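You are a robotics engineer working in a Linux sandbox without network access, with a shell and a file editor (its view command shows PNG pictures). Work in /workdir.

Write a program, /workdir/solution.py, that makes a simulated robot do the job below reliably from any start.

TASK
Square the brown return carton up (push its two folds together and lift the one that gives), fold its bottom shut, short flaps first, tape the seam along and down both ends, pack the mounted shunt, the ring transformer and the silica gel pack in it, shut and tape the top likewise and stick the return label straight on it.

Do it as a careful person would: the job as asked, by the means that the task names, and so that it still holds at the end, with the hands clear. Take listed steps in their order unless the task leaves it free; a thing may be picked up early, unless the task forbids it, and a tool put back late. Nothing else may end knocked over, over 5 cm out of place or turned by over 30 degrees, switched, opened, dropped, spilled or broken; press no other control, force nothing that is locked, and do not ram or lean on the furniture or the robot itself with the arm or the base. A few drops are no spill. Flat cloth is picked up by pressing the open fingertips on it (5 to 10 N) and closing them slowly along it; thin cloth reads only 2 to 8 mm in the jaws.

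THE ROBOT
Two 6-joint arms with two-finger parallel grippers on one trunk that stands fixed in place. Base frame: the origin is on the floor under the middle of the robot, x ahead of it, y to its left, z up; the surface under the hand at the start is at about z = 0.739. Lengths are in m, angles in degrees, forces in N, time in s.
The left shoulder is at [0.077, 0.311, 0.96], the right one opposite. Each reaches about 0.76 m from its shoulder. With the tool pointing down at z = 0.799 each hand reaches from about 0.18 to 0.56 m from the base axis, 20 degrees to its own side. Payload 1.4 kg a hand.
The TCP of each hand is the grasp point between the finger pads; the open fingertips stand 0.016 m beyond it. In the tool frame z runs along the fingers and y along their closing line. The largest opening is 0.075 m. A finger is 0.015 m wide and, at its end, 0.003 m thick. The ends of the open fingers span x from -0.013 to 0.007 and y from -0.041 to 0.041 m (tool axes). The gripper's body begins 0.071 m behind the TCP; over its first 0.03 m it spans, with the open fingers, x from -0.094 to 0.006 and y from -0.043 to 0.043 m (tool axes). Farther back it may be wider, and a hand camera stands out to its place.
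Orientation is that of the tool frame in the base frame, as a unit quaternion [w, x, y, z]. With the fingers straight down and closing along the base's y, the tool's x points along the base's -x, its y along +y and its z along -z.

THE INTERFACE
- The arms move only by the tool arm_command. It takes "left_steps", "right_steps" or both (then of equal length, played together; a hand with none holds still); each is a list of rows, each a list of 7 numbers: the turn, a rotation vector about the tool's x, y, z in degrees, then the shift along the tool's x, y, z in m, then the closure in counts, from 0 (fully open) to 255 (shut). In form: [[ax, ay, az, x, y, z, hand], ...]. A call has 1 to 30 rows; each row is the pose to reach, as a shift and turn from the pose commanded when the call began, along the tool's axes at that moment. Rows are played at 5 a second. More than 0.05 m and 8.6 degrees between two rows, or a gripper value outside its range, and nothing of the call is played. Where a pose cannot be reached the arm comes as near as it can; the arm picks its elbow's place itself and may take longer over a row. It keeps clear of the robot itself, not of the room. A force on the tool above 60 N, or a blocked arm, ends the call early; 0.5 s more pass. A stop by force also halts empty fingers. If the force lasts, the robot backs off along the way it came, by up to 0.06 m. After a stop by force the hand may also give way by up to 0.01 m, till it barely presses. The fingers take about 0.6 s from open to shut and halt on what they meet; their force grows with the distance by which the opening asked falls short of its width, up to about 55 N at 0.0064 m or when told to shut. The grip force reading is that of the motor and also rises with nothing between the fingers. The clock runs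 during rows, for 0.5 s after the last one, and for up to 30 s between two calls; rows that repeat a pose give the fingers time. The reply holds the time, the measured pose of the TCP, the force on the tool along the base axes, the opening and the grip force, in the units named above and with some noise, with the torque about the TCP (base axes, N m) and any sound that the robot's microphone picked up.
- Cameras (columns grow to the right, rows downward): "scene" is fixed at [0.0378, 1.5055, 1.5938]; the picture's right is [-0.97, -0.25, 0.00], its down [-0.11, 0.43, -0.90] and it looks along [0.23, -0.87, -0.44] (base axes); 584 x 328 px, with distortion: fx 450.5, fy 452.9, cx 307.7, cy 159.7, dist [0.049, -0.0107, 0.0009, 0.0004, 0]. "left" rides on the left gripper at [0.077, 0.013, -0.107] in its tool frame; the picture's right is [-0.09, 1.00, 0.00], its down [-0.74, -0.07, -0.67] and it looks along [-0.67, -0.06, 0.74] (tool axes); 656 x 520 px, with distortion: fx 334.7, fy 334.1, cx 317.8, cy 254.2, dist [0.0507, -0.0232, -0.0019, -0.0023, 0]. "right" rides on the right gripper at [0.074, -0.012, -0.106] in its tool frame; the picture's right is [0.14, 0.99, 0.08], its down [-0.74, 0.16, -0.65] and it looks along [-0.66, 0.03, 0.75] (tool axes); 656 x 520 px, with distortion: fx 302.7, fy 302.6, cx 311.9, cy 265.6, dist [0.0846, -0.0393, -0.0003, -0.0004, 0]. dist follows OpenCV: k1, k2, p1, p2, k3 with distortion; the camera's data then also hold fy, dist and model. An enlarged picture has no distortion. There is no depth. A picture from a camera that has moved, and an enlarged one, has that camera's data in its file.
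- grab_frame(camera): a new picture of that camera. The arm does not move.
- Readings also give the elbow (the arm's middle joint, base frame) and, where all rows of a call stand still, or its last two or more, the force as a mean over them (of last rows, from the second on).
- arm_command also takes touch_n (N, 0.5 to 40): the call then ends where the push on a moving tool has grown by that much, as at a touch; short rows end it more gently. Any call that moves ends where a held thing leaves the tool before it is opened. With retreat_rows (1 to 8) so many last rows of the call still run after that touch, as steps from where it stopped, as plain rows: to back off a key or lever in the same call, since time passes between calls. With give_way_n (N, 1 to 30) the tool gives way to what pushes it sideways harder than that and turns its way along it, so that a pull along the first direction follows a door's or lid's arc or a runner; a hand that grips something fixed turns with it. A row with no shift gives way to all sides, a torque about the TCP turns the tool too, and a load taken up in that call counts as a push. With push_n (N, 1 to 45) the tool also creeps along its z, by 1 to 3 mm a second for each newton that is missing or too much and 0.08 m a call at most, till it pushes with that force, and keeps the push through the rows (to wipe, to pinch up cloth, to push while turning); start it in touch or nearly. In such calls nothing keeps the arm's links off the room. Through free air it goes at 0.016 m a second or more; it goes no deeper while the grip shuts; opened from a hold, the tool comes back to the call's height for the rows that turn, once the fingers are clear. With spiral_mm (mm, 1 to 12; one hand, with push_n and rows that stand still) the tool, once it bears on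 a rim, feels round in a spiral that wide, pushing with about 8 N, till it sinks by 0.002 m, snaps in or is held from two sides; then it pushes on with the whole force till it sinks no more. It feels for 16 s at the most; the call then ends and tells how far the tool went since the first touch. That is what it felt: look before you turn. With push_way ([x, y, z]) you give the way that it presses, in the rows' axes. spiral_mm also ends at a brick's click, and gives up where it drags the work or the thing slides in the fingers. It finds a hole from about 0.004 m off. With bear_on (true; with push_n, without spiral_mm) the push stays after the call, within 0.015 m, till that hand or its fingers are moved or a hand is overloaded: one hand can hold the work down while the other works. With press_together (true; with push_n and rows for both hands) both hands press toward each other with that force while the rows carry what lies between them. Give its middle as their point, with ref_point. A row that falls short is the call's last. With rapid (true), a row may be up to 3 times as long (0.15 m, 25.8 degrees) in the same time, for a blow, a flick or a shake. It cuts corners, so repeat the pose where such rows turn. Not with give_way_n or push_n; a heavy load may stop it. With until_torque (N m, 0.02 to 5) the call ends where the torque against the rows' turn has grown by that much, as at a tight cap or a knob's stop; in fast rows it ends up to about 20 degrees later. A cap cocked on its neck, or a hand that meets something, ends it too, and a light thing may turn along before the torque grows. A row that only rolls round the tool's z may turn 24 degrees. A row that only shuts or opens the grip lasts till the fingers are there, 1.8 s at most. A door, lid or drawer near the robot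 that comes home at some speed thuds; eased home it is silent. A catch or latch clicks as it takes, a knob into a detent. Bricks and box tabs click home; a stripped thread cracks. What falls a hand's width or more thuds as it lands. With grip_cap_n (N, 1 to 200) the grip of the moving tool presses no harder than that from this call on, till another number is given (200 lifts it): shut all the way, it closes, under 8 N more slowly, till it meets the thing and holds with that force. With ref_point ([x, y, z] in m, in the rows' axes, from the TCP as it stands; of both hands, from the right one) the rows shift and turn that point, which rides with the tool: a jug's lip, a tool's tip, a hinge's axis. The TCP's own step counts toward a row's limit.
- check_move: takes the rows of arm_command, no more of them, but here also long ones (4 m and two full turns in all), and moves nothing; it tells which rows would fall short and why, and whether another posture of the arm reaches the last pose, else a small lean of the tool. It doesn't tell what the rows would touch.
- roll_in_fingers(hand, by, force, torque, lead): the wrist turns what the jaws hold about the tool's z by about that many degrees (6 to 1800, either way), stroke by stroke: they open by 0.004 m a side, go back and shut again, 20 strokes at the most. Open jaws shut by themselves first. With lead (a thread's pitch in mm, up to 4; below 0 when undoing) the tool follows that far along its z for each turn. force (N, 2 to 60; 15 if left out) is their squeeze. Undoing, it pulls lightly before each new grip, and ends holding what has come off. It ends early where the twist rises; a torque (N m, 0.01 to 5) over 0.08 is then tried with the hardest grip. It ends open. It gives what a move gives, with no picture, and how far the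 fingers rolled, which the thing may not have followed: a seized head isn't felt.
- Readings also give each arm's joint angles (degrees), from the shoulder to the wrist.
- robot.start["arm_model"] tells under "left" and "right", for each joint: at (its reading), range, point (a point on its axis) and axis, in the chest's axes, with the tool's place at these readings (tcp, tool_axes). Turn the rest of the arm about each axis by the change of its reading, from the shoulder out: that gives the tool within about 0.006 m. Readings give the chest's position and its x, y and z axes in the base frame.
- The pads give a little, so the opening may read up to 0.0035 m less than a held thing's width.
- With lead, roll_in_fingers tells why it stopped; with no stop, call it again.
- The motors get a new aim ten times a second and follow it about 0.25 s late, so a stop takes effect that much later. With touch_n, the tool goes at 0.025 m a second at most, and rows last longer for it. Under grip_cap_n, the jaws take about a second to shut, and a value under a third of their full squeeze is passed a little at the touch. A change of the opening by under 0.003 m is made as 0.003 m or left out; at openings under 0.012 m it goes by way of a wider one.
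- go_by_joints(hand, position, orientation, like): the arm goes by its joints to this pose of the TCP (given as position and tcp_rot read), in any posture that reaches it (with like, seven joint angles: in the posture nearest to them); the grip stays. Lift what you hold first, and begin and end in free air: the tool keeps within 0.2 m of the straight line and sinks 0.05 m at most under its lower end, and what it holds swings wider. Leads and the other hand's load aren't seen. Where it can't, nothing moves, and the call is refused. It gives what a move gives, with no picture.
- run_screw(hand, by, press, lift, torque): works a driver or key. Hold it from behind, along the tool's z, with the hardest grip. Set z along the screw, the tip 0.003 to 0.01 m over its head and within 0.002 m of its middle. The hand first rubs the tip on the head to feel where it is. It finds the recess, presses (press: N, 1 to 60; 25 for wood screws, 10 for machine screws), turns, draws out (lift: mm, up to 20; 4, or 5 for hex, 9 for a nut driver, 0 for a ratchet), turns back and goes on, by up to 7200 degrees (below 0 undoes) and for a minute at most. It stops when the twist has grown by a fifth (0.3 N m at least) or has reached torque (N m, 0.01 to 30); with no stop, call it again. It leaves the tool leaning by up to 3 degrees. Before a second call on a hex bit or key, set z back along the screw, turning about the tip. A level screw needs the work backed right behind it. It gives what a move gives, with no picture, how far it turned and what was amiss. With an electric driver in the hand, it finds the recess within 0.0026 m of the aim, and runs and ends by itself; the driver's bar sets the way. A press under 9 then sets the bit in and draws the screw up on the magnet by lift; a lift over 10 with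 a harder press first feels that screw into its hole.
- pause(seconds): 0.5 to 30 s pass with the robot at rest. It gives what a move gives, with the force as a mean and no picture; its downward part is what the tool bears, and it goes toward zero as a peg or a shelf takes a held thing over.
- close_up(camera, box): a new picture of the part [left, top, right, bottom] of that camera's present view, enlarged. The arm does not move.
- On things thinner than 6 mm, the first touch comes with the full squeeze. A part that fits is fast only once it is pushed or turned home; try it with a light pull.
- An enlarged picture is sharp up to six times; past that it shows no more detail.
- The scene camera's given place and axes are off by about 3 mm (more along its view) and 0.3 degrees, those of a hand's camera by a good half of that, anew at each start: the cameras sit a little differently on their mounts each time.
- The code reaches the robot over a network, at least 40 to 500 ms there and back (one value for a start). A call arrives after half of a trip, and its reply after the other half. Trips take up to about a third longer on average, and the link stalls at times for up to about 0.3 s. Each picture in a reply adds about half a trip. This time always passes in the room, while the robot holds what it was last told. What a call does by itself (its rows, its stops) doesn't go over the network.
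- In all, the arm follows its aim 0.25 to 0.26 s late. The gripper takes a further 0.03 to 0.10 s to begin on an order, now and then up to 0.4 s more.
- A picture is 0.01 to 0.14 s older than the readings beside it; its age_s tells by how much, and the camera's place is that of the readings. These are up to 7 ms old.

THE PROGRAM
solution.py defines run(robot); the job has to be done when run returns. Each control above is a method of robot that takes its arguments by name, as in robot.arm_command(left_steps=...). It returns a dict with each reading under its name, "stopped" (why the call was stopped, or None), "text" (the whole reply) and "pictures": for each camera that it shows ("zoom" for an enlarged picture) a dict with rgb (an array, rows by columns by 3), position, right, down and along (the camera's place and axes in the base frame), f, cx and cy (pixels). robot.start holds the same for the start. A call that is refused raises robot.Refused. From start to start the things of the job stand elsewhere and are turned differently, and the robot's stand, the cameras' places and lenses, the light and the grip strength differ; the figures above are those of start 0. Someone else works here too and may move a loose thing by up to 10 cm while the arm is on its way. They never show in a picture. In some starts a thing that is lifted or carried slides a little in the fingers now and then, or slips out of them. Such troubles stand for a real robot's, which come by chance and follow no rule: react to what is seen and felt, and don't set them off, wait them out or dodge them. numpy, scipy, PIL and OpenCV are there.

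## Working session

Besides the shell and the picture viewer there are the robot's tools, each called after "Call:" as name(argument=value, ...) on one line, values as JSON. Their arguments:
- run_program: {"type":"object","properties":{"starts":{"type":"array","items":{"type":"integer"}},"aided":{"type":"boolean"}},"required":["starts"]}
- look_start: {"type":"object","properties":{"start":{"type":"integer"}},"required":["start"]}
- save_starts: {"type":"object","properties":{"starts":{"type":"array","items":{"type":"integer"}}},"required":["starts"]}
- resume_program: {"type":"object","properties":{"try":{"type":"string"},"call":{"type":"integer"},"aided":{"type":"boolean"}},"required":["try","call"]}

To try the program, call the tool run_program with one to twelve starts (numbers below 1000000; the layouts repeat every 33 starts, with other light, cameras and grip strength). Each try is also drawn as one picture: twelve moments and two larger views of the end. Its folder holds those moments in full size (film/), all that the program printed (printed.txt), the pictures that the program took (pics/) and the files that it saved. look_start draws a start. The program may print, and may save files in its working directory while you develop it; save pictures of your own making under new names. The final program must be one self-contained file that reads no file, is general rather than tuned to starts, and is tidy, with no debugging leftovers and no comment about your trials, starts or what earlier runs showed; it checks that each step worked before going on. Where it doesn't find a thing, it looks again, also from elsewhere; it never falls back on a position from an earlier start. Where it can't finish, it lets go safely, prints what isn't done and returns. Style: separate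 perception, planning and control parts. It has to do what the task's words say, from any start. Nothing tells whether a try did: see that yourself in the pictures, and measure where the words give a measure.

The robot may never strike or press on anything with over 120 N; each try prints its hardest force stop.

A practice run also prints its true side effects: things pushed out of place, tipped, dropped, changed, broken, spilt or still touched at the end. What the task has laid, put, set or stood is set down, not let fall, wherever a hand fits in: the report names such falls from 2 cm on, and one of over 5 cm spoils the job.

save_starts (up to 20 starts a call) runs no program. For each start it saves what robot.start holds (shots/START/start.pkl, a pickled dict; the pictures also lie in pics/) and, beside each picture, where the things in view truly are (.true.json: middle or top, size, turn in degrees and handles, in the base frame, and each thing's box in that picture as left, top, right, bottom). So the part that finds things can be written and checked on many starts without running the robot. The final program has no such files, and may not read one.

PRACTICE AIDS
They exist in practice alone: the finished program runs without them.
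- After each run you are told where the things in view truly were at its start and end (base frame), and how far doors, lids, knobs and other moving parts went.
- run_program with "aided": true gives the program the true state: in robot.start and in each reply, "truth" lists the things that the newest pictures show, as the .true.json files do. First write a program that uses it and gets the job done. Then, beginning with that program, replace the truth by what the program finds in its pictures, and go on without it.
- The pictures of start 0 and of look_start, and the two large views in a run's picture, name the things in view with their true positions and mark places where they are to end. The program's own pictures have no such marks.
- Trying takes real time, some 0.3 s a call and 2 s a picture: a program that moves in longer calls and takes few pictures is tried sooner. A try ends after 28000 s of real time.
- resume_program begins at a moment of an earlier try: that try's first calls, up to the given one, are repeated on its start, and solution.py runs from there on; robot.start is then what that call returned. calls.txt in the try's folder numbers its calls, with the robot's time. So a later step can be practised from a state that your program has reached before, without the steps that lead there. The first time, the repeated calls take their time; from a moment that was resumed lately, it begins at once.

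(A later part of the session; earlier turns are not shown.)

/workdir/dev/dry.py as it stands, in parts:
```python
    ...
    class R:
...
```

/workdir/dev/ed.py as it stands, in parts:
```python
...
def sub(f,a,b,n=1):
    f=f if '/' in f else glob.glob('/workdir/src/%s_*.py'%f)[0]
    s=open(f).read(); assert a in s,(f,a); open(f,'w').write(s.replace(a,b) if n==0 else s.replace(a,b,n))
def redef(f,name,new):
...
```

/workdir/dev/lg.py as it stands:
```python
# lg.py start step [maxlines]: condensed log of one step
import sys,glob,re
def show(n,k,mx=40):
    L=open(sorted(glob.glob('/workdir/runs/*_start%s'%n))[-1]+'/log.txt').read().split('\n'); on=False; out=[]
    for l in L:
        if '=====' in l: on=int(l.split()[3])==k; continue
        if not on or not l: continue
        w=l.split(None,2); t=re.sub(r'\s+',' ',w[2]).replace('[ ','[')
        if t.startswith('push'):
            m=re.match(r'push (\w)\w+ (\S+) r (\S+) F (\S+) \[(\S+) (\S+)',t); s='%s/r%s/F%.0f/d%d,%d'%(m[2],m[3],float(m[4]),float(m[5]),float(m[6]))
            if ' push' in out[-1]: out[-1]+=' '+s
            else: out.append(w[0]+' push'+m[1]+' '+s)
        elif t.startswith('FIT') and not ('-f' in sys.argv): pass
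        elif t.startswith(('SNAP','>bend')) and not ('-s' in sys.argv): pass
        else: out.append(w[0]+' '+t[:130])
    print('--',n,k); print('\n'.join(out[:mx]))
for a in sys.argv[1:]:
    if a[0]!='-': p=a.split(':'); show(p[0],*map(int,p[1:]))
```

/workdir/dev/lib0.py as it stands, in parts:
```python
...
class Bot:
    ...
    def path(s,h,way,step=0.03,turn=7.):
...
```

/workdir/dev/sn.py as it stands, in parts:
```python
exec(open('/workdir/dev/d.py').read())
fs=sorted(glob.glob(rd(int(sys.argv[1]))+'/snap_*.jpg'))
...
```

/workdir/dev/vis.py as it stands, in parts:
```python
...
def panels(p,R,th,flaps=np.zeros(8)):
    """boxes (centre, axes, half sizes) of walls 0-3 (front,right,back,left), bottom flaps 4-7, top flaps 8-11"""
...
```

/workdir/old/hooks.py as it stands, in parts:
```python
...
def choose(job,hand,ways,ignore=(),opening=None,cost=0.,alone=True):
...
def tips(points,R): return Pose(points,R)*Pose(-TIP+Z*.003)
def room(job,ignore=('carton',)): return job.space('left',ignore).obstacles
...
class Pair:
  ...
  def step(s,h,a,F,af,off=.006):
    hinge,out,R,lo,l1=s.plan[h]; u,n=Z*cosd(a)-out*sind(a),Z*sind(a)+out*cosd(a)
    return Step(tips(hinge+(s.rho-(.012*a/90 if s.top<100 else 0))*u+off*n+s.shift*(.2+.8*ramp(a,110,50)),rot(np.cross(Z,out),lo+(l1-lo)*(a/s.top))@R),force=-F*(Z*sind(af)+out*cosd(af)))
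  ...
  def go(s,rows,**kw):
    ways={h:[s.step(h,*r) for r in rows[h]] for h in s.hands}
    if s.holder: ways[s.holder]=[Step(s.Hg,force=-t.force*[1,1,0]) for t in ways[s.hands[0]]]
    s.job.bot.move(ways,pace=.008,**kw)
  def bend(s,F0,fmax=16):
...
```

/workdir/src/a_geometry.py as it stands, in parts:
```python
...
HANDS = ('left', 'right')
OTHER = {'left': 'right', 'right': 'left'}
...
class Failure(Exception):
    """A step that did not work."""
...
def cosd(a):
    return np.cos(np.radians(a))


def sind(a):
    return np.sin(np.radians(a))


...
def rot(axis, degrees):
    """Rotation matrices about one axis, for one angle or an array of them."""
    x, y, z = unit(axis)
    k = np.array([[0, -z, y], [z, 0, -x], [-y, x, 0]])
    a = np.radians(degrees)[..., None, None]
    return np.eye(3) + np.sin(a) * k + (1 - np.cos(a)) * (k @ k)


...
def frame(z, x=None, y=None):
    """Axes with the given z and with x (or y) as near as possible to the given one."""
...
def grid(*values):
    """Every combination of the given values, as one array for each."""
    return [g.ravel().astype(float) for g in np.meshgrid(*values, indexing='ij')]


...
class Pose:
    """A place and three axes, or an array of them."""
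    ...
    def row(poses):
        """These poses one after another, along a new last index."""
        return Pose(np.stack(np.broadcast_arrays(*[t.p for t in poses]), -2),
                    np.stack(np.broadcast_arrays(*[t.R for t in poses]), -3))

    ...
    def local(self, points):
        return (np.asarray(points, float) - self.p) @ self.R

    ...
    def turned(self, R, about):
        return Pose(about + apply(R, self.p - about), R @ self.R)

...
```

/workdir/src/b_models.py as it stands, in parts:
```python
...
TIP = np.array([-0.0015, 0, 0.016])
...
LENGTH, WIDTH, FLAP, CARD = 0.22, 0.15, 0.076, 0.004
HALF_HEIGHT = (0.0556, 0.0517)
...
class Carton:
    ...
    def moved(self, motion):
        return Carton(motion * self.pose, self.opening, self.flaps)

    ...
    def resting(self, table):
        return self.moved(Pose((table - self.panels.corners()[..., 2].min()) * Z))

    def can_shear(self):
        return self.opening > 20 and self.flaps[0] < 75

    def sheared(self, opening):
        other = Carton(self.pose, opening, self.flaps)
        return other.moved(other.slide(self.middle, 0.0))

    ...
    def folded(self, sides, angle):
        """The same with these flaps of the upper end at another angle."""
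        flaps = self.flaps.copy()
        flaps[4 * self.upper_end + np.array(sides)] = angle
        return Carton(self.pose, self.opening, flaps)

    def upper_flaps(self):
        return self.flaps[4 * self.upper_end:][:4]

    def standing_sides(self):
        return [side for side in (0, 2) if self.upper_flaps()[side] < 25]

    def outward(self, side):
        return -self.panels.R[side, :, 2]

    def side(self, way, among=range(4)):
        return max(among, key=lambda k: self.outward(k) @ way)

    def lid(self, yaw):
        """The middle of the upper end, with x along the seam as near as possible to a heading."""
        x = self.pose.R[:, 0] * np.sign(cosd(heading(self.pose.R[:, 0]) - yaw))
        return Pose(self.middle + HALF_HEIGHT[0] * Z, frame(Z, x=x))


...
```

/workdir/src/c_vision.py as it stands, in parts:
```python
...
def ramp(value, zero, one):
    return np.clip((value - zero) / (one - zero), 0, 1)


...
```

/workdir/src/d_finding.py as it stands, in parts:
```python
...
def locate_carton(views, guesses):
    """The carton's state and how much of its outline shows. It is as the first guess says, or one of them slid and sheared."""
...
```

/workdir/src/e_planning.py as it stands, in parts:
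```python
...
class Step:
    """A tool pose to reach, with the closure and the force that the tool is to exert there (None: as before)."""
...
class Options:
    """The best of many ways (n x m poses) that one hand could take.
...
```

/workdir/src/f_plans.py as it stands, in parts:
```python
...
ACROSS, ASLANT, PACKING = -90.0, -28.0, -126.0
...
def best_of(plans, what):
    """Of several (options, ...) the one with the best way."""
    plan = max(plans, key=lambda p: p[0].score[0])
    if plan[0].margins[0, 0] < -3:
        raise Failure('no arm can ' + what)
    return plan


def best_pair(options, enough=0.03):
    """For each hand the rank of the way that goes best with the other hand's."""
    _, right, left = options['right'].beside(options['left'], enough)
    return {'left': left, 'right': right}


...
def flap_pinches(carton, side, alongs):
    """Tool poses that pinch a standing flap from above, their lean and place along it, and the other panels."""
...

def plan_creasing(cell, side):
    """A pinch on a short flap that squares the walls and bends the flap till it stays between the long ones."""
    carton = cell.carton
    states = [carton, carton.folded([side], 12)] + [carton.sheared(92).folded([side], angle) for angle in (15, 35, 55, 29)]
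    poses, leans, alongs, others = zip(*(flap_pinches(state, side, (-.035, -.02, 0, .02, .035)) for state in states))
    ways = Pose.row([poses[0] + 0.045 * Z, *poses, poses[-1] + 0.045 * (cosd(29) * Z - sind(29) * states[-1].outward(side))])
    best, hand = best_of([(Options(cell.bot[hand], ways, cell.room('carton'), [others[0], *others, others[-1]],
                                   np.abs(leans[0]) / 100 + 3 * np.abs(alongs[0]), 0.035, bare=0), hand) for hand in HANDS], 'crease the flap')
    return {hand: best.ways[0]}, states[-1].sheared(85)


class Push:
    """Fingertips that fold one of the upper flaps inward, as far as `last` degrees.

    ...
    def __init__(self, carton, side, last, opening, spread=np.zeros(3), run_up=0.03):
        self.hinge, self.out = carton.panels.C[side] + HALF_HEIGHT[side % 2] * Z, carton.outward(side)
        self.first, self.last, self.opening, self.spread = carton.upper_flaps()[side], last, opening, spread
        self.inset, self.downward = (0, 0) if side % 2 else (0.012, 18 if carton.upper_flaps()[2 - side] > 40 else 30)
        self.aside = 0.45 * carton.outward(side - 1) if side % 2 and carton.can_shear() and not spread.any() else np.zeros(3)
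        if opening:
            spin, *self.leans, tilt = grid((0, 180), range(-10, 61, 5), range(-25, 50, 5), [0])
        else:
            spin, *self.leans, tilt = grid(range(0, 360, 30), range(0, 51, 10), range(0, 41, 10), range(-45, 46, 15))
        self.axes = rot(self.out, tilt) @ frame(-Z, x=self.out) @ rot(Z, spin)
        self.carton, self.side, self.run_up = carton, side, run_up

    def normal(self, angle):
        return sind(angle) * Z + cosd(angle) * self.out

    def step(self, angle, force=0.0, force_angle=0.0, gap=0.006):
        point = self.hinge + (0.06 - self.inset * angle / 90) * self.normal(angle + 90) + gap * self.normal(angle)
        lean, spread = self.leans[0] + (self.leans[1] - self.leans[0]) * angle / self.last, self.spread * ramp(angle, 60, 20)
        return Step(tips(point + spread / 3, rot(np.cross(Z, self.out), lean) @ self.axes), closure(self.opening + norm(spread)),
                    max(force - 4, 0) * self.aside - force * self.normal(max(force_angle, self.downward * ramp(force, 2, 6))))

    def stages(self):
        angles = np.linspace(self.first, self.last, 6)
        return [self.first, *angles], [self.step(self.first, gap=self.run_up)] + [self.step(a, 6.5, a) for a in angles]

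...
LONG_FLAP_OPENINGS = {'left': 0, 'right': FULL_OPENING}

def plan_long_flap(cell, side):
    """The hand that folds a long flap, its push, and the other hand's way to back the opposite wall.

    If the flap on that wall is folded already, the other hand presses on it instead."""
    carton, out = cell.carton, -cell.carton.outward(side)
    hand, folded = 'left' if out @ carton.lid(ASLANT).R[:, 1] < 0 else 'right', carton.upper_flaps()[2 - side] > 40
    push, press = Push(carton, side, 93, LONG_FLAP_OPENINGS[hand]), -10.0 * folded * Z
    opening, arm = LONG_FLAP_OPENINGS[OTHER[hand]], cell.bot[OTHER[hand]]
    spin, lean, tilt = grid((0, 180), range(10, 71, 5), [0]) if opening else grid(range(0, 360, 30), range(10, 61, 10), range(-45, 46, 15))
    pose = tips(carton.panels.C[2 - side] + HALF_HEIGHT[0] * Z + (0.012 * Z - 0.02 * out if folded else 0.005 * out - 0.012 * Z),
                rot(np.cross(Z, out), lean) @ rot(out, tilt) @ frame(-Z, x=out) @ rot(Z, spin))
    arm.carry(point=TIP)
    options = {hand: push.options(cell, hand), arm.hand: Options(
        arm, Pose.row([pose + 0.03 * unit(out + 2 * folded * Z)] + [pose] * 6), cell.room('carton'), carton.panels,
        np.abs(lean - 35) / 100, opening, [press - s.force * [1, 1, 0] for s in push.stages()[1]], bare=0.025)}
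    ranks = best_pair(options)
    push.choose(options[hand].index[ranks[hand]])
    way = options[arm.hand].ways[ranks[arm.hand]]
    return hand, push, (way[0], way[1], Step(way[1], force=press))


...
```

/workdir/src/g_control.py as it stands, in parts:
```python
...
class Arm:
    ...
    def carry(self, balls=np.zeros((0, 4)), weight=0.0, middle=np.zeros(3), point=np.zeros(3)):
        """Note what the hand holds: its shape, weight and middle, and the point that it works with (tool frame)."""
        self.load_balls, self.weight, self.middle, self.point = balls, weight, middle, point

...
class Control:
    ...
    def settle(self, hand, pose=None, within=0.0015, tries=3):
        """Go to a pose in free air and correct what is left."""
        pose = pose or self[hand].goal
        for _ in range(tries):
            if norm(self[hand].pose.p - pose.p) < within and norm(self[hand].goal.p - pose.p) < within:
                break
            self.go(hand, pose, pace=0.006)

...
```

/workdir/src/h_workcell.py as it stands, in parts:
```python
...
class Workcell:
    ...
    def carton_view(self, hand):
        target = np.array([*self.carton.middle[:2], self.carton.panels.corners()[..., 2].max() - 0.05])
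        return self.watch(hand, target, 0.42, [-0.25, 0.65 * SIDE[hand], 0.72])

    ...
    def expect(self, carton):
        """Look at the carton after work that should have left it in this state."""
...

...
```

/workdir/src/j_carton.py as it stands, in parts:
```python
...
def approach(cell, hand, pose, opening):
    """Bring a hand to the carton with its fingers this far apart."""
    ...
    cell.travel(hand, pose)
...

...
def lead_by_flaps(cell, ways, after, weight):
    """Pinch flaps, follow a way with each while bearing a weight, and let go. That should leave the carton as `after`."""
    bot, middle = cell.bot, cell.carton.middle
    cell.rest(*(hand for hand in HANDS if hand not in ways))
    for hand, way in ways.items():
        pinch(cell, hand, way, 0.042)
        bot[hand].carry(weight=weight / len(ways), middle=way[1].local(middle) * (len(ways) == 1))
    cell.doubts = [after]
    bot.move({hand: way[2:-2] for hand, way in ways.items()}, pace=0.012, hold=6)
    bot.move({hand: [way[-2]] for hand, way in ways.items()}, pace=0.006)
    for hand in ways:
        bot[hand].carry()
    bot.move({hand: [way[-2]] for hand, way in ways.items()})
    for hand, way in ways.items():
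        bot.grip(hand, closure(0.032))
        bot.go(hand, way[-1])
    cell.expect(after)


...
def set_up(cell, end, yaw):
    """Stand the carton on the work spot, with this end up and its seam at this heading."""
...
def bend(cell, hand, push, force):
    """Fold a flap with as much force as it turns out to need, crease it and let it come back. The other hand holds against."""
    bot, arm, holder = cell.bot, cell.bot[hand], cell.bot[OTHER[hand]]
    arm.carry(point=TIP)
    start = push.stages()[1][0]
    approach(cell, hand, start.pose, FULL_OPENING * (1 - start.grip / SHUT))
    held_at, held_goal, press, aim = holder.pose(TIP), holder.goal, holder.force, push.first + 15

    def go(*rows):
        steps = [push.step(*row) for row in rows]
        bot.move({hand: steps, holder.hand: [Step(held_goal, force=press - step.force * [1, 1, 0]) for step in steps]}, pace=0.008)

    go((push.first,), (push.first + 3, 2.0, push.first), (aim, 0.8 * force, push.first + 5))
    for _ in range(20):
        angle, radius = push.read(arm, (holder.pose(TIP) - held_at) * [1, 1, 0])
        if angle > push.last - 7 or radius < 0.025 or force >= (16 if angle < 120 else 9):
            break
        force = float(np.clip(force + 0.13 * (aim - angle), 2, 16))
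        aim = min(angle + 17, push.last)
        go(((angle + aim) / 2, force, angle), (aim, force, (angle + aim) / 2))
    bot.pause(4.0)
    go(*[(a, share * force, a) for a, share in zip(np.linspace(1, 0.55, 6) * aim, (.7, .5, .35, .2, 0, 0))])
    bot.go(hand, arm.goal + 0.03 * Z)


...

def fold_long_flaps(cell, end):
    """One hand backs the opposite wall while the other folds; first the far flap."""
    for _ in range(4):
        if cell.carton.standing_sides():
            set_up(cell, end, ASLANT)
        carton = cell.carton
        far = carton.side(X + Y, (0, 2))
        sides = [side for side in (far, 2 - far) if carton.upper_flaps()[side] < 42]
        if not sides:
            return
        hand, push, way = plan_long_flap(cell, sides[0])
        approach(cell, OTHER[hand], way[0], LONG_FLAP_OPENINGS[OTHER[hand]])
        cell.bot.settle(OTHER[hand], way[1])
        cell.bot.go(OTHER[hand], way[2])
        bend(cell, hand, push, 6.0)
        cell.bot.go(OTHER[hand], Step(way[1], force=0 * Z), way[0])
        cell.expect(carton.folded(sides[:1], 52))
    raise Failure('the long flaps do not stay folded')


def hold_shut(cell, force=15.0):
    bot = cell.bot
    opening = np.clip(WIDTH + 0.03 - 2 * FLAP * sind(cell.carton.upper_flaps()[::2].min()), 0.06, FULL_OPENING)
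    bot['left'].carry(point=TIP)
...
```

```bash
cd /workdir && cat src/i_handling.py && cat src/e_planning.py
```

```text
# ======================================================================== control: handling loose things


def load(arm, thing):
    """Note that a hand holds a thing."""
    balls, grip = thing.balls(), thing.grip
    middle = grip.local(balls[:, :3].mean(0))
    arm.carry(np.column_stack([grip.local(balls[:, :3]), balls[:, 3]]), thing.build.weight, middle,
              grip.local(ROLLER) if thing.name == GUN else middle)


def holds(cell, thing):
    """Tell by the fingers' opening whether a thing is in the hand. If not, it is taken to lie below."""
    arm = cell.bot[thing.hand]
    if 0.7 * thing.width() < arm.opening < thing.width() + 0.012:
        return True
    if thing.grip is not None:
        pose = arm.pose * thing.grip.inverse()
        thing.pose = Pose([*pose.p[:2], thing.home.p[2]], rot(Z, heading(pose.R[:, 0])))
    thing.grip, thing.lost = None, True
    arm.carry()
    return False


def check_hold(cell, thing):
    if not holds(cell, thing):
        raise Failure('the %s is not in the hand' % thing.name)


def pick(cell, thing, grips, k):
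    """Take a thing from the table. Tells whether it still lay where it was expected."""
    bot, hand = cell.bot, thing.hand
    bot.grip(hand, closure(grips.opening))
    cell.travel(hand, thing.pose * grips.taken[k] + 0.07 * Z)
    if not cell.glance(thing):
        before = thing.pose
        cell.see(thing)
        if norm(thing.pose.p - before.p) > 0.012 or thing.pose.angle_to(before) > 8:
            return False
        cell.travel(hand, thing.pose * grips.taken[k] + 0.07 * Z)
    pose = thing.pose * grips.taken[k]
    bot.go(hand, pose + 0.04 * Z, pose, pace=0.01)
    bot.settle(hand)
    bot.grip(hand, SHUT, thing.build.squeeze)
    check_hold(cell, thing)
    thing.grip = grips.held[k]
    load(bot[hand], thing)
    bot.go(hand, pose + 0.07 * Z, pace=0.01)
    check_hold(cell, thing)
    return True


def set_down(cell, thing, pose, way_out, gap):
    """Lower what a hand holds till it rests, open by a gap and draw back."""
    bot, hand = cell.bot, thing.hand
    check_hold(cell, thing)
    bot.go(hand, pose + 0.003 * Z, pace=0.008)
    bot[hand].carry()
    bot.go(hand, pose)
    bot.grip(hand, closure(bot[hand].opening + gap))
    thing.pose, thing.grip = pose * thing.grip.inverse(), None
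    bot.go(hand, *way_out)


def put(cell, thing, place):
    pose = place * thing.grip
    cell.travel(thing.hand, pose + 0.06 * Z)
    set_down(cell, thing, pose, [pose + 0.07 * Z], 0.025)


def slide(cell, ways, force):
    """Fingertips press down at the second pose of their ways and draw what lies there along. Gives how far they got.

    They are braced for as much drag as there turns out to be, so that it doesn't tilt them off their pads."""
    bot, last = cell.bot, len(next(iter(ways.values())).p) - 2
    drags = {hand: 0.35 * force * unit(way[2].p - way[1].p) for hand, way in ways.items()}
    bot.move({hand: [way[1], Step(way[1], force=-force * Z), Step(way[1], force=drags[hand] - force * Z)]
              for hand, way in ways.items()}, pace=0.008)
    for k in [*range(2, last)] + [last] * 4:
        bot.move({hand: [Step(way[k], force=drags[hand] - force * Z)] for hand, way in ways.items()}, pace=0.008)
        lags = {hand: (way[k].p - bot[hand].pose.p) * [1, 1, 0] for hand, way in ways.items()}
        if k == last and max(map(norm, lags.values())) < 0.007:
            break
        for hand, lag in lags.items():
            drag = drags[hand] + 110 * lag
            drags[hand] = drag / max(1, norm(drag) / force)
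    bot.move({hand: [Step(way[last] - lags[hand], force=-share * force * Z) for share in (1, 0)] + [way[-1]]
              for hand, way in ways.items()}, pace=0.008)
    return np.mean([way[last].p - lags[hand] - way[1].p for hand, way in ways.items()], 0)


def slide_with(cell, hand, way, opening, force):
    cell.bot.grip(hand, closure(opening))
    cell.travel(hand, way[0])
    cell.bot.settle(hand)
    cell.bot.settle(hand, way[1], 0.003)
    return slide(cell, {hand: way}, force)


def pull(cell, thing, force=4.0):
    thing.lost = True
    thing.pose = thing.pose + 0.8 * slide_with(cell, thing.hand, *plan_pull(cell, thing, force), force)
    cell.see(thing)


def make_ready(cell, thing, grips, wanted, zone=Boxes()):
    """Bring a thing to lie outside a zone and so that one of the wanted grips can take it. Gives that grip."""
    for _ in range(6):
        now = grip_scores(cell, thing, grips)
        if np.isfinite((now + wanted).max()) and not in_zone(thing, zone):
            return (now + wanted).argmax()
        if np.isfinite(now.max()):
            k, place = plan_parking(cell, thing, grips, now, wanted, zone)
            if pick(cell, thing, grips, k):
                put(cell, thing, place)
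        else:
            pull(cell, thing)
    raise Failure('the %s cannot be brought within reach' % thing.name)


def fetch(cell, thing, grips, wanted):
    """Take a thing with one of the wanted grips, and give that."""
    for _ in range(3):
        k = make_ready(cell, thing, grips, wanted)
        if pick(cell, thing, grips, k):
            return k
    raise Failure('the %s does not stay in its place' % thing.name)


def clear_zone(cell, zone):
    """Move the goods and the gun out of a zone."""
    for thing in sorted(cell.things.values(), key=lambda t: norm(t.pose.p - arm_base(t.hand))):
        if thing.name != LABEL and in_zone(thing, zone):
            grips = Grips(thing)
            make_ready(cell, thing, grips, upright_scores(grips), zone)


def let_go(cell):
    """Stop pressing, draw both hands back as far as they can go, and put down what they hold."""
    bot = cell.bot
    bot.pause(1.0)
    held = [thing for thing in cell.things.values() if thing.grip is not None and holds(cell, thing)]
    busy = [arm for arm in bot.arms.values() if not arm.idle]
    for arm in busy:
        arm.bearing, arm.aim = False, np.clip(arm.q, JOINT_LOW + 4, JOINT_HIGH - 4)
    if busy:
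        with contextlib.suppress(Failure):
            bot.move({arm.hand: [Step(arm.goal, force=0 * Z)] for arm in busy})
    for arm in busy:
        if all(thing.hand != arm.hand for thing in held):
            arm.carry()
            bot.grip(arm.hand, min(arm.grip, closure(arm.opening + 0.025)))
        with contextlib.suppress(Failure):
            bot.go(arm.hand, Step(plan_retreat(cell, arm.hand), force=0 * Z))
        arm.idle = True
    for thing in held:
        put(cell, thing, plan_putting(cell, thing))
        bot[thing.hand].idle = True


def look_anew(cell):
    if cell.things:
        cell.see_carton()
    for thing in [thing for thing in cell.things.values() if thing.lost]:
        if thing.name in GOODS and cell.carton.upper_end == TOP and cell.find_inside(thing):
            cell.note_packed(thing)
        else:
            cell.see(thing)


# ======================================================================== planning: clearance and ways

ROBOT_BODY = Boxes.between([-.1, -.5, .825], [.155, .5, .895]) + Boxes.between([-.2, -.07, 0], [.03, .07, 1.8])


class Space:
    """What one arm, with what it holds, has to keep clear of."""

    def __init__(self, model, tool_balls, obstacles, other_balls):
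        self.model, self.tool_balls = model, tool_balls
        self.obstacles, self.other_balls = obstacles + ROBOT_BODY, other_balls

    def clearance(self, q):
        centres, radii = arm_balls(self.model, np.atleast_2d(q), self.tool_balls)
        gap = (self.obstacles.distance(centres) - radii).min(1)
        if self.other_balls is not None:
            others, other_radii = self.other_balls
            square = (centres ** 2).sum(2)[..., None] + (others ** 2).sum(1) - 2 * centres @ others.T
            gap = np.minimum(gap, (np.sqrt(np.maximum(square, 0)) - radii[:, None] - other_radii).min((1, 2)) - 0.01)
        return gap

    def find_way(self, start, goal, margin=0.025):
        """Joint angles along a free way: straight if that is free, else by two growing trees."""
        ends = np.array([start, goal])
        end_gaps = np.minimum(self.clearance(ends) - 0.003, margin)

        def free(a, b):
            q = np.linspace(a, b, int(np.abs(b - a).max() / 2.5) + 2)
            from_ends = np.abs(q[:, None] - ends).max(2)
            return np.all(self.clearance(q) >= np.minimum((end_gaps + 0.0012 * np.maximum(from_ends - 2, 0)).min(1), margin))

        if free(start, goal):
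            return [start, goal]
        rng = np.random.default_rng(0)
        low = np.maximum(ends.min(0) - [30, 50, 50, 50, 40, 40], JOINT_LOW + [3, 3, 15, 3, 12, 3])
        high = np.minimum(ends.max(0) + [30, 20, 30, 50, 40, 40], JOINT_HIGH - [3, 3, 12, 3, 12, 3])
        trees = [[[start]], [[goal]]]
        for k in range(700):
            grown, other = trees[k % 2], trees[1 - k % 2]
            target = rng.uniform(low, high)
            branch = min(grown, key=lambda b: norm(b[-1] - target))
            node = branch[-1] + (target - branch[-1]) * min(1, rng.uniform(10, 60) / norm(target - branch[-1]))
            if not free(branch[-1], node):
                continue
            grown.append(branch + [node])
            meeting = min(other, key=lambda b: norm(b[-1] - node))
            if free(node, meeting[-1]):
                way = grown[-1] + meeting[::-1]
                return shorten(way if k % 2 == 0 else way[::-1], free, rng)
        if margin > 0.01:
            return self.find_way(start, goal, margin - 0.008)
        raise Failure('no free way for the %s arm' % self.model.hand)


def shorten(way, free, rng):
    for _ in range(30):
        if len(way) < 3:
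            break
        i, j = sorted(rng.choice(len(way) - 1, 2, replace=False))
        a, b = (way[k] + rng.choice([rng.uniform(), end]) * (way[k + 1] - way[k]) for k, end in ((i, 0), (j, 1)))
        if free(a, b):
            way = way[:i + 1] + [a, b] + way[j + 1:]
            way = [q for k, q in enumerate(way) if k == 0 or norm(q - way[k - 1]) > 1e-6]
    return way


def varied_postures(postures, start, count, spares):
    """Some of these postures that differ most, in a handy order, and a few more to spare."""
    chosen, tour = [np.argmin(norm(postures - start))], [start]
    while len(chosen) < count + spares:
        chosen.append(np.argmax(norm((postures[:, None] - postures[chosen]) * [2, 1.5, 1.5, 1, 1, .6]).min(1)))
    first = chosen[:count]
    while first:
        tour.append(postures[first.pop(np.argmin(norm(postures[first] - tour[-1])))])
    return tour[1:] + list(postures[chosen[count:]])


class Step:
    """A tool pose to reach, with the closure and the force that the tool is to exert there (None: as before)."""

    def __init__(self, pose, grip=None, force=None):
        self.pose, self.grip, self.force = pose, grip, force


def ball_gaps(a, b):
    """Least distance between two sets of balls, for any leading indices."""
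    square = (a[0] ** 2).sum(-1)[..., None] + (b[0] ** 2).sum(-1)[..., None, :] - 2 * a[0] @ np.swapaxes(b[0], -1, -2)
    return (np.sqrt(np.maximum(square, 0)) - a[1][:, None] - b[1]).min((-1, -2))


def merit(value, enough):
    """Up to 1 for a margin that is large enough, and far below 0 for one that is used up."""
    return np.minimum(value / enough, 1) + 3 * np.minimum(value / enough - 0.2, 0)


class Options:
    """The best of many ways (n x m poses) that one hand could take.

    The whole arm keeps clear of `room`. All of it but the last `bare` metres of the fingers keeps clear of `work`,
    which is given once or for each of the m stages. `forces` are those that the tool is to exert at the stages.
    `index`, `score` and `ways` list the best ones; `scores` rates all, with minus infinity for those that won't do."""

    def __init__(self, arm, ways, room, work=Boxes(), cost=0.0, opening=0.0, forces=np.zeros(3), bare=0.035, keep=50, least=0):
        q = arm.model.joints(ways)
        asked = q + arm.twist(q, np.asarray(forces), arm.point) + arm.twist(q, arm.weight * Z, arm.middle)
        jump = np.abs(np.diff(q, axis=1, prepend=q[:, :1])).max(2)
        margin = np.min([joint_margin(q), joint_margin(asked), 75 - jump], (0, 2))
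        score = merit(margin, 15) - cost
        best = np.argsort(-score)[:max(1, min(15 * keep, (margin > 0).sum()))]
        tool = np.vstack([gripper_balls(opening), arm.load_balls])
        centres, radii = arm_balls(arm.model, q[best], tool)
        counted = np.ones(len(radii), bool)
        counted[:len(tool)] = tool[:, 2] < TIP[2] - bare
        counted[len(tool) - len(arm.load_balls):len(tool)] = bare == 0
        stages = [work] * q.shape[1] if isinstance(work, Boxes) else work
        work_gap = np.min([(w.distance(centres[:, k, counted]) - radii[counted]).min(1) for k, w in enumerate(stages)], 0)
        room_gap = ((room + ROBOT_BODY).distance(centres) - radii).min((1, 2))
        score = score[best] + 2 * merit(room_gap, 0.025) + 2 * merit(work_gap, 0.012)
        self.scores = np.full(len(q), -np.inf)
        self.scores[best] = np.where((margin[best] > least) & (np.minimum(room_gap, work_gap) > -0.002), score, -np.inf)
        kept = np.argsort(-score)[:keep]
        self.index, self.score, self.ways = best[kept], score[kept], ways[best[kept]]
        self.margins = np.column_stack([margin[self.index], 1e3 * room_gap[kept], 1e3 * work_gap[kept]])
        self.true = centres[kept], radii
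        self.told = arm_balls(arm.model.as_read(), asked[self.index], gripper_balls(opening))

    def beside(self, other, enough):
        """The best pair of ways for both hands: its score and its rank among the options of each hand."""
        gaps = np.array([np.minimum(ball_gaps((self.true[0][k], self.true[1]), other.true),
                                    ball_gaps((self.told[0][k], self.told[1]), other.told) - 0.01).min(1)
                         for k in range(len(self.index))])
        score = self.score[:, None] + other.score + 2 * merit(gaps, enough)
        i, j = np.unravel_index(score.argmax(), score.shape)
        self.gap = gaps[i, j]
        return score[i, j], i, j
```

```bash
cd /workdir && cat src/g_control.py
```

```text
# ======================================================================== control: soft arms in true coordinates

JOINT_BIAS = np.array([0, .1, .14, 0, 0, 0])
OPEN, SHUT = 0, 255


def friction_band(q):
    """Degrees by which each joint trails its command; friction grows with the weight that a joint bears."""
    reach = 0.26 * (sind(q[1]) + cosd(q[1] + q[2] - 104)) + 0.1 * sind(q[1] + q[2] + q[3])
    return np.array([.34, .55 + 1.4 * abs(reach), .74, .5 + .7 * abs(sind(q[1] + q[2] + q[3])), .68, .6])


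def closure(opening):
    return int(np.clip(round(255 * (1 - opening / FULL_OPENING)), 0, 255))


class Arm:
    """One arm's state: its readings, the pose it was told, and the true pose and force that this aims at."""

    def __init__(self, hand, model, reply):
        self.hand, self.model, self.q, self.drag = hand, model, None, np.zeros(6)
        self.read(reply)
        self.told, self.aim, self.grip = read_pose(reply, hand), self.q, closure(self.opening)
        self.force, self.spring = np.zeros(3), np.zeros(6)
        self.bearing, self.adrift, self.idle, self.squeeze = False, True, True, 200
        self.carry()

    def carry(self, balls=np.zeros((0, 4)), weight=0.0, middle=np.zeros(3), point=np.zeros(3)):
        """Note what the hand holds: its shape, weight and middle, and the point that it works with (tool frame)."""
        self.load_balls, self.weight, self.middle, self.point = balls, weight, middle, point

    def halt(self, told):
        """A stop of either arm takes the tension out of both."""
        self.told, self.aim, self.force, self.spring, self.adrift = told, self.q, np.zeros(3), np.zeros(6), True

    def read(self, reply):
        pose = read_pose(reply, self.hand)
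        before, self.q = self.q, inverse(self.hand, pose.p, pose.R)
        if before is not None:
            self.drag = np.where(np.abs(self.q - before) > 0.3, np.sign(self.q - before), self.drag)
        self.opening, self.felt = reply[self.hand + '_grip_width'], np.array(reply[self.hand + '_force'])

    @property
    def pose(self):
        return self.model.tool(self.q)

    @property
    def goal(self):
        return self.model.tool(self.aim)

    def told_joints(self):
        return inverse(self.hand, self.told.p, self.told.R)

    def tool_balls(self):
        return np.vstack([gripper_balls(self.opening), self.load_balls])

    def balls(self):
        centres, radii = arm_balls(self.model, self.q[None], self.tool_balls())
        return centres[0], radii

    def keep_out(self):
        """Balls round the arm where it is, and where it has been told to be: the robot keeps the other arm off these."""
        (centres, radii), (told, told_radii) = self.balls(), arm_balls(self.model.as_read(), self.told_joints(), np.zeros((0, 4)))
        return np.vstack([centres, told]), np.concatenate([radii, told_radii])

    def twist(self, q, force, point):
        """How far the joints' springs are wound up by a force at a point of the tool."""
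        p, R, points, axes = self.model.chain(q)
        torque = (np.cross((p + R @ point)[..., None, :] - points, force[..., None, :]) * axes).sum(-1)
        return np.degrees(torque / JOINT_STIFFNESS)

    def exerted(self):
        """The force that the joints' springs put on the working point."""
        per_newton = self.twist(np.tile(self.q, (3, 1)), np.eye(3), self.point).T
        wound = self.told_joints() - self.q + JOINT_BIAS - self.twist(self.q, self.weight * Z, self.middle)
        band = friction_band(self.q)
        return np.linalg.lstsq(per_newton / band[:, None], wound / band - self.drag, rcond=None)[0]

    def sample(self, steps, counts):
        """Joint angles, closures and forces of the rows that lead through these steps."""
        poses, grips, forces, pose, grip, force = [], [], [], self.goal, self.grip, self.force
        for step, count in zip(steps, counts):
            grip = grip if step.grip is None else step.grip
            new_force = force if step.force is None else np.asarray(step.force, float)
            for share in np.arange(1, count + 1) / count:
                poses.append(pose.towards(step.pose, share))
                grips.append(grip)
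                forces.append(force + share * (new_force - force))
            pose, force = step.pose, new_force
        q = self.model.joints(poses)
        if np.any((q < JOINT_LOW - 3) | (q > JOINT_HIGH + 3)):
            raise Failure('a pose is out of the %s arm\'s reach' % self.hand)
        return q, grips, np.array(forces)

    def lead(self, q, forces):
        """Joint angles to ask for, so that the arm gets to q against its friction and exerts these forces."""
        springs = self.twist(q, forces, self.point) + self.twist(q, self.weight * Z, self.middle)
        at = self.aim if self.bearing else self.q
        slack = np.clip(self.told_joints() - self.spring - at + JOINT_BIAS, -friction_band(at), friction_band(at))
        asked = []
        for target in q:
            moves = np.abs(target - at) > 0.12
            slack = np.where(moves, friction_band(target) * np.sign(target - at), 0.75 * slack)
            at = np.where(moves, target, at)
            asked.append(at + slack - JOINT_BIAS)
        return np.clip(asked + springs, JOINT_LOW + 1, JOINT_HIGH - 1), springs


class Control:
    """Moves the arms and takes pictures."""

    def __init__(self, robot):
        self.robot, self.calibration = robot, Calibration(robot.start)
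        self.arms = {h: Arm(h, self.calibration.arms[h], robot.start) for h in HANDS}
        self.hues, self.sounds = {}, ''

    def __getitem__(self, hand):
        return self.arms[hand]

    def _take(self, reply):
        for arm in self.arms.values():
            arm.read(reply)
        self.sounds += str(reply.get('heard', ''))
        return reply

    def _rows(self, asked, grips):
        """Tool poses for these joint angles, with more rows put in where a step would be too long."""
        rows, last = {h: [] for h in asked}, {h: self[h].told for h in asked}
        poses = {h: [Pose(p, R) for p, R in zip(*forward(h, q)[:2])] for h, q in asked.items()}
        for k in range(len(next(iter(asked.values())))):
            parts = 1 + int(max(max(norm(poses[h][k].p - last[h].p) / 0.048, last[h].angle_to(poses[h][k]) / 8.3)
                                for h in asked))
            for h in asked:
                rows[h] += [(last[h].towards(poses[h][k], (j + 1) / parts), grips[h][k], k) for j in range(parts)]
                last[h] = poses[h][k]
        return rows

    def _play(self, plans, hold=1):
        """Play rows of (joint angles, closures, forces) for one or both hands."""
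        asked, springs, grips = {}, {}, {}
        for h, (q, grip, force) in plans.items():
            asked[h], springs[h] = self[h].lead(q, force)
            grips[h] = grip
        rows = {h: r + r[-1:] * hold for h, r in self._rows(asked, grips).items()}
        for first in range(0, len(next(iter(rows.values()))), 30):
            part = {h: r[first:first + 30] for h, r in rows.items()}
            steps = {h + '_steps': [[*map(float, turn_vector(self[h].told.R.T @ pose.R)),
                                     *map(float, self[h].told.local(pose.p)), int(grip)] for pose, grip, _ in r]
                     for h, r in part.items()}
            before = {h: read_pose_of(arm) for h, arm in self.arms.items()}
            reply = self._take(self.robot.arm_command(**steps))
            short = re.search(r'(\w+) hand out of reach\D*(\d+)', reply['text'])
            for h, r in part.items():
                arm, last = self[h], r[int(short.group(2)) - 1 if short else -1]
                arm.told, arm.grip, k = self._stop_place(arm, r, reply) if reply['stopped'] else last
                arm.aim, arm.force, arm.spring = plans[h][0][k], plans[h][2][k], springs[h][k]
            if reply['stopped']:
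                for h, arm in self.arms.items():
                    arm.halt(arm.told if h in part else before[h])
                raise Failure('a move was stopped: ' + reply['stopped'])
            if short:
                self[short.group(1)].adrift = True
                raise Failure('the %s arm fell short' % short.group(1))

    @staticmethod
    def _stop_place(arm, rows, reply):
        """After a stop the robot keeps the point of the rows' line that is nearest to where the tool is."""
        found = re.search(r'row (\d+)', reply['stopped'])
        played = rows[:int(found.group(1))] if found else rows
        if 'the measured one' in reply['stopped']:
            return (read_pose(reply, arm.hand), *played[-1][1:])
        at, options = read_pose(reply, arm.hand).p, []
        for before, (pose, grip, k) in zip([arm.told] + [row[0] for row in played], played):
            line = pose.p - before.p
            share = np.clip((at - before.p) @ line / (line @ line + 1e-12), 0, 1)
            options.append((before.towards(pose, share), grip, k))
        return min(options[::-1], key=lambda option: norm(option[0].p - at))

    def move(self, ways, pace=0.015, hold=1):
        """Move in straight lines, `pace` metres a row. `ways` gives each hand equally many poses or steps."""
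        ways = {h: [s if isinstance(s, Step) else Step(s) for s in way] for h, way in ways.items()}
        counts = []
        for h, way in ways.items():
            poses = [self[h].goal] + [s.pose for s in way]
            forces = list(itertools.accumulate([s.force for s in way], lambda a, b: a if b is None else b,
                                               initial=self[h].force))
            counts.append([max(norm(b.p - a.p) / pace, a.angle_to(b) / min(6, 300 * pace), norm(np.subtract(g, f)) / 2, 1)
                           for a, b, f, g in zip(poses, poses[1:], forces, forces[1:])])
        counts = np.ceil(np.max(counts, 0) - 1e-6).astype(int)
        self._play({h: self[h].sample(way, counts) for h, way in ways.items()}, hold)

    def go(self, hand, *way, **options):
        self.move({hand: way}, **options)

    def settle(self, hand, pose=None, within=0.0015, tries=3):
        """Go to a pose in free air and correct what is left."""
        pose = pose or self[hand].goal
        for _ in range(tries):
            if norm(self[hand].pose.p - pose.p) < within and norm(self[hand].goal.p - pose.p) < within:
                break
            self.go(hand, pose, pace=0.006)

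    def follow(self, hand, way):
        """Go along a way given by joint angles."""
        rows = []
        for a, b in zip(way, way[1:]):
            line = forward(hand, np.linspace(a, b, 9))
            length = norm(np.diff(line[0], axis=0)).sum()
            count = int(max(length / 0.036, norm(b - a) / 7.5)) + 1
            rows += list(np.linspace(a, b, count + 1)[1:])
        before = rows[-2] if len(rows) > 1 else way[0]
        rows[-1:] = [before + share * (rows[-1] - before) for share in (0.55, 0.87, 1)]
        arm = self[hand]
        arm.bearing = False
        self.anchor(hand)
        self._play({hand: (np.array(rows), [arm.grip] * len(rows), np.tile(arm.force, (len(rows), 1)))})
        arm.adrift |= norm(arm.pose.p - arm.goal.p) > 0.015
        self.anchor(hand)

    def anchor(self, hand):
        """Make the commanded pose exactly known again, in free air. Where the robot refuses, it is left for later."""
        arm = self[hand]
        if arm.adrift:
            x, y, z, w = (float(c) for c in Rotation.from_matrix(arm.told.R).as_quat())
            with contextlib.suppress(self.robot.Refused):
                self._take(self.robot.go_by_joints(hand=hand, position=[float(c) for c in arm.told.p], orientation=[w, x, y, z]))
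                arm.adrift = False

    def grip(self, hand, value, squeeze=200):
        """Set the closure, and the most newtons that the fingers may press with. Gives their opening."""
        arm = self[hand]
        if (value, squeeze) != (arm.grip, arm.squeeze):
            options = {} if squeeze == arm.squeeze else {'grip_cap_n': squeeze}
            arm.grip, arm.squeeze = value, squeeze
            reply = self._take(self.robot.arm_command(**{hand + '_steps': [[0.0] * 6 + [int(value)]] * 3}, **options))
            if 'out of reach' in reply['text']:
                arm.halt(read_pose(reply, hand))
        return arm.opening

    def pause(self, seconds=0.5):
        self._take(self.robot.pause(seconds=seconds))

    def look(self, camera, box=None):
        """A new picture, or an enlarged part of one, with the robot's own parts marked as hidden."""
        if box is None:
            picture = self.robot.grab_frame(camera=camera)['pictures'][camera]
        else:
            picture = self.robot.close_up(camera=camera, box=[int(c) for c in box])['pictures']['zoom']
        return self.view(camera, picture, box is not None)

    def view(self, camera, picture, enlarged=False):
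        joints, given = None, camera_pose(picture)
        if camera == 'scene':
            pose = self.calibration.camera(camera) * self.calibration.scene_given.inverse() * given
        else:
            arm = self[camera]
            tool = read_pose_of(arm) if enlarged else given * arm.model.mount.inverse()
            joints = inverse(camera, tool.p, tool.R)
            pose = self.calibration.camera(camera, joints) * (tool * arm.model.mount).inverse() * given
        view = View(camera, picture, pose, joints)
        for hand, arm in self.arms.items():
            if hand == camera:
                for hull in gripper_hulls(arm.opening):
                    view.hide(arm.model.tool(joints)(hull))
            else:
                view.hide_balls(*arm.balls())
        view.balance(*self.hues.get(camera, ()))
        return view


def read_pose_of(arm):
    return Pose(*forward(arm.hand, arm.q)[:2])
```

```bash
cd /workdir && cat runs/071_start132/ckpts.txt | tr '\n' ';' && echo && python3 dev/lg.py 132:3:70 && cat dev/e1.py && cat dev/x.py
```

```text
1 66 196.5 15.920093194952708 29.127554057138173 89.11416529759421 69.1356733210463 104.99195301841536 -91.29165168423972 -21.667247724663607 46.090714916615624 48.221453731446104 73.65461429398637 108.70349965176777 -93.49665049506513;2 128 343.2 16.467621969382158 -18.41010755240859 108.59664145569364 57.333363642778664 72.01886524898211 -69.10893197292509 -8.949133388234126 12.811174632779588 110.01644590146428 53.022968250429926 30.447685715940807 74.16983063628139;3 226 599.8 25.213416882338407 -25.196981184722887 99.85302704161938 63.887709180880506 72.28095609494235 -87.31728281743445 31.484920499385762 -14.258198353663728 81.11754410158836 71.94912226629006 79.15514772869838 -62.69332409062827;
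-- 132 3
226 PLAN turn the carton [15. 95. 46.] ['left']
226 >lead_by_flaps
232 GRIP left 0.0027
241 CARTON [0.465 -0.041 0.869] yaw -28 up 0 op 89 fl [0 94 0 95 0 0 0 0]
241 PAIR plan_long_flap [38. 129. 18.] [22. 113. 14.] gap 79
250 pushl 17/r59/F5/d-2,1 20/r58/F6/d0,-2 21/r58/F8/d-1,-2 24/r57/F10/d0,-3 25/r57/F12/d0,-3 27/r56/F14/d0,-4 29/r54/F16/d0,-4 30/r53/F16/d0,-4
265 CARTON [0.492 -0.004 0.869] yaw -31 up 0 op 88 fl [0 94 0 93 0 0 0 0]
265 PLAN turn the carton [17. 99. 46.] ['left']
265 >lead_by_flaps
272 GRIP left 0.0027
282 CARTON [0.46 -0.04 0.869] yaw -28 up 0 op 88 fl [0 94 0 94 0 0 0 0]
282 PAIR plan_long_flap [50. 139. 15.] [20. 113. 14.] gap 78
290 pushl 10/r58/F5/d0,1 13/r45/F7/d-3,0 15/r44/F8/d-3,0 44/r60/F10/d0,3 88/r70/F9/d1,4
302 CARTON [0.466 -0.03 0.869] yaw -28 up 0 op 88 fl [0 94 54 94 0 0 0 0]
302 PAIR plan_long_flap [17. 108. 13.] [45. 146. 29.] gap 33
310 pushr 21/r70/F5/d-1,-1 27/r69/F5/d5,10 30/r69/F7/d5,11 33/r70/F8/d5,12 37/r70/F10/d4,12 38/r71/F12/d4,13 42/r73/F14/d3,14 44/r73/F16/d3,15 47/r75/F16/d1,16
334 FAIL see_carton the carton was not found
334 TROUBLE Trouble while trying to fold the long bottom flaps: the carton was not found.
334 >let_go
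347 FAIL see_carton the carton was not found
347 TROUBLE Trouble while trying to fold the long bottom flaps: the carton was not found.
347 >let_go
360 FAIL see_carton the carton was not found
360 TROUBLE Trouble while trying to fold the long bottom flaps: the carton was not found.
360 >let_go
373 FAIL see_carton the carton was not found
373 TROUBLE Trouble while trying to fold the long bottom flaps: the carton was not found.
373 >let_go
386 FAIL see_carton the carton was not found
386 TROUBLE Trouble while trying to fold the long bottom flaps: the carton was not found.
386 >let_go
399 FAIL see_carton the carton was not found
399 TROUBLE Trouble while trying to fold the long bottom flaps: the carton was not found.
399 >let_go
412 FAIL see_carton the carton was not found
412 TROUBLE Trouble while trying to fold the long bottom flaps: the carton was not found.
412 >let_go
425 FAIL see_carton the carton was not found
425 TROUBLE Trouble while trying to fold the long bottom flaps: the carton was not found.
425 >let_go



LIMIT=4200; STOP_AFTER=int(os.environ.get('STOP',99))
SNAP={'down_the_wall'}
def extra(cell):
    def held(tag):
        def f(r,n,*a,**k):
            for t in cell.things.values():
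                if t.grip is not None and not DRY:
                    v=cell.bot.look(t.hand); P=true_thing(cell,t.name,v.n); E=cell.bot[t.hand].pose*t.grip.inverse()
                    log('HELD',tag,t.name,P and (E.local(P.p)*1e3).round())
        return f
    spy_on(globals(),'hold_shut',lambda *a:cell.bot.look('left')); spy_on(Taping,'cut',held('cut'))
    def pulling(c,ways,f):
        if not DRY and any(f.name=='pull' for f in traceback.extract_stack()):
            h=list(ways)[0]; c.bot.look(h); snap('pull',at=c.bot[h].pose.p,r=.12)
    spy_on(globals(),'slide',before=pulling)
REPLAY=('073_start90',116,118,6,1); SNAPAT=dict(at=np.array([.43,.08,.77]),r=.2)
```

```bash
cd /workdir && cat dev/ed.py && cat > /tmp/e1.py <<'EOF'
import sys; sys.path.insert(0,'/workdir/dev')
from ed import *
redef('f','plan_creasing','''def plan_creasing(cell, side):
    """A pinch that bends a flap till it stays leaning inward. On a short flap it also squares the walls."""
    carton = cell.carton
    square, angles = (carton.sheared(92), (15, 35, 55, 29)) if side % 2 else (carton, (15, 30, 45, 20))
    states = [carton, carton.folded([side], 12)] + [square.folded([side], angle) for angle in angles]
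    poses, leans, alongs, others = zip(*(flap_pinches(state, side, (-.035, -.02, 0, .02, .035)) for state in states))
    away = cosd(angles[-1]) * Z - sind(angles[-1]) * square.outward(side)
    ways = Pose.row([poses[0] + 0.045 * Z, *poses, poses[-1] + 0.045 * away])
    cost = np.abs(leans[0]) / 100 + 3 * np.abs(alongs[0])
    best, hand = best_of([(Options(cell.bot[hand], ways, cell.room('carton'), [others[0], *others, others[-1]], cost,
                                   0.035 if side % 2 else CARD, bare=0), hand) for hand in HANDS], 'crease the flap')
    return {hand: best.ways[0]}, states[-1].sheared(85) if side % 2 else states[-1]
''')
sub('f',"""        self.inset, self.downward = (0, 0) if side % 2 else (0.012, 18 if carton.upper_flaps()[2 - side] > 40 else 30)
""","""        self.inset = 0 if side % 2 else 0.012
""")
sub('f',"force * self.normal(max(force_angle, self.downward * ramp(force, 2, 6))))","force * self.normal(force_angle))")
redef('f','plan_long_flap','''def plan_long_flap(cell, side):
    """The hand that folds a long flap, its push, and the other hand's way to back the opposite wall."""
    carton, out = cell.carton, -cell.carton.outward(side)
    hand = 'left' if out @ carton.lid(ASLANT).R[:, 1] < 0 else 'right'
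    push = Push(carton, side, 93, LONG_FLAP_OPENINGS[hand])
    opening, arm = LONG_FLAP_OPENINGS[OTHER[hand]], cell.bot[OTHER[hand]]
    spin, lean, tilt = grid((0, 180), range(10, 71, 5), [0]) if opening else grid(range(0, 360, 30), range(10, 61, 10), range(-45, 46, 15))
    pose = tips(carton.panels.C[2 - side] + (HALF_HEIGHT[0] - 0.012) * Z + 0.005 * out,
                rot(np.cross(Z, out), lean) @ rot(out, tilt) @ frame(-Z, x=out) @ rot(Z, spin))
    arm.carry(point=TIP)
    options = {hand: push.options(cell, hand), arm.hand: Options(
        arm, Pose.row([pose + 0.03 * out] + [pose] * 6), cell.room('carton'), carton.panels,
        np.abs(lean - 35) / 100, opening, [-s.force * [1, 1, 0] for s in push.stages()[1]], bare=0.025)}
    ranks = best_pair(options)
    push.choose(options[hand].index[ranks[hand]])
    return hand, push, options[arm.hand].ways[ranks[arm.hand]]
''')
redef('j','fold_long_flaps','''def fold_long_flaps(cell, end):
    """One hand backs the opposite wall while the other folds; first the far flap.

    A push on an upright flap would tip the empty carton, so there the flap is creased beforehand."""
    for _ in range(7):
        if cell.carton.upper_end != end or cell.carton.standing_sides():
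            set_up(cell, end, ASLANT)
        carton = cell.carton
        far = carton.side(X + Y, (0, 2))
        sides = [side for side in (far, 2 - far) if carton.upper_flaps()[side] < 42]
        if not sides:
            return
        if not cell.packed and carton.upper_flaps()[sides[0]] < 10:
            lead_by_flaps(cell, *plan_creasing(cell, sides[0]), -5.0)
            continue
        hand, push, way = plan_long_flap(cell, sides[0])
        approach(cell, OTHER[hand], way[0], LONG_FLAP_OPENINGS[OTHER[hand]])
        cell.bot.settle(OTHER[hand], way[1])
        bend(cell, hand, push, 6.0)
        cell.bot.go(OTHER[hand], Step(way[1], force=0 * Z), way[0])
        cell.expect(carton.folded(sides[:1], 52))
    raise Failure('the long flaps do not stay folded')
''')
sub('j',"middle=way[1].local(middle) * (len(ways) == 1))","middle=way[1].local(middle) * (len(ways) == 1 and weight > 0))")
sub('j',"held_at, held_goal, press, aim = holder.pose(TIP), holder.goal, holder.force, push.first + 15","held_at, held_goal, aim = holder.pose(TIP), holder.goal, push.first + 15")
sub('j',"force=press - step.force * [1, 1, 0]","force=-step.force * [1, 1, 0]")
sub('b',"if self.upper_flaps()[side] < 25]","if self.upper_flaps()[side] < 30]")
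sub('b','''    def can_shear(self):''','''    def toppled(self, table):
        """The same fallen on each of four sides."""
        level = min(self.pose.R.T, key=lambda axis: abs(axis[2]))
        return [self.moved(Pose().turned(rot(rot(Z, yaw) @ level, 90), self.middle)).resting(table) for yaw in range(0, 360, 90)]

    def can_shear(self):''')
sub('h','''        for _ in range(3):
            views, guesses = [self.carton_view(hand) for hand in HANDS], [self.carton] + self.doubts
            carton, share = locate_carton(views, guesses)
''','''        for k in range(3):
            views, guesses = [self.carton_view(hand) for hand in HANDS], [self.carton] + self.doubts
            may_topple = k > 0 and self.carton.upper_end is not None and not self.packed
            carton, share = locate_carton(views, guesses + self.carton.toppled(self.table) * may_topple)
''')
EOF
python3 /tmp/e1.py && cat dev/all.sh dev/b.sh && grep -n "downward\|press" dev/hooks.py | head
```

```text
import glob
def sub(f,a,b,n=1):
    f=f if '/' in f else glob.glob('/workdir/src/%s_*.py'%f)[0]
    s=open(f).read(); assert a in s,(f,a); open(f,'w').write(s.replace(a,b) if n==0 else s.replace(a,b,n))
def redef(f,name,new):
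    "replace a def/class (top level or method) by name"
    import re
    f=glob.glob('/workdir/src/%s_*.py'%f)[0]; L=open(f).read().split('\n')
    i=[k for k,l in enumerate(L) if re.match(r'\s*(def|class) %s\b'%name,l)]; assert len(i)==1,(name,i); i=i[0]
    ind=len(L[i])-len(L[i].lstrip()); j=i+1
    while j<len(L) and (not L[j].strip() or len(L[j])-len(L[j].lstrip())>ind): j+=1
    if new.strip():
        while not L[j-1].strip(): j-=1
    open(f,'w').write('\n'.join(L[:i]+(new.strip('\n').split('\n') if new.strip() else [])+L[j:]))
#!/bin/bash
# dry run on the given layouts (default all), two at a time; prints only troubles
cd /workdir; dev/b.sh; export OMP_NUM_THREADS=1 OPENBLAS_NUM_THREADS=1
echo ${@:-$(seq 0 32)} | xargs -n1 -P2 sh -c 'python3 dev/dry.py $0 2>&1 | grep -v "^real" | sed "s/Trouble while trying to //; s/robot t //" | uniq | tr "\n" " " | cut -c1-330' | sed 's/^-- //' | sort -n > /tmp/all.txt
grep -E '^[0-9]+ DONE' /tmp/all.txt | sed 's/ DONE /:/' | tr -d '\n'; echo; grep -vE '^[0-9]+ DONE' /tmp/all.txt
#!/bin/bash
cd /workdir; dev/build.sh dev/hooks.py dev/e1.py >/dev/null && [ -n "$1" ] && OMP_NUM_THREADS=1 OPENBLAS_NUM_THREADS=1 python3 dev/dry.py "$@"; true
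5:np.set_printoptions(precision=3,suppress=True,linewidth=190)
128:    for name in 'pick put pull drag_carton open_walls lead_by_flaps tip_over bend hold_shut steady set_down let_go press_label pinch approach'.split():
```

```bash
cd /workdir && dev/all.sh 0 14 24 3 && grep -h "crease\|plan_long" /tmp/dry/{0,14,24,3}/log.txt
```

```text
0:1611 3:1533 14:1610 24:1567 
```

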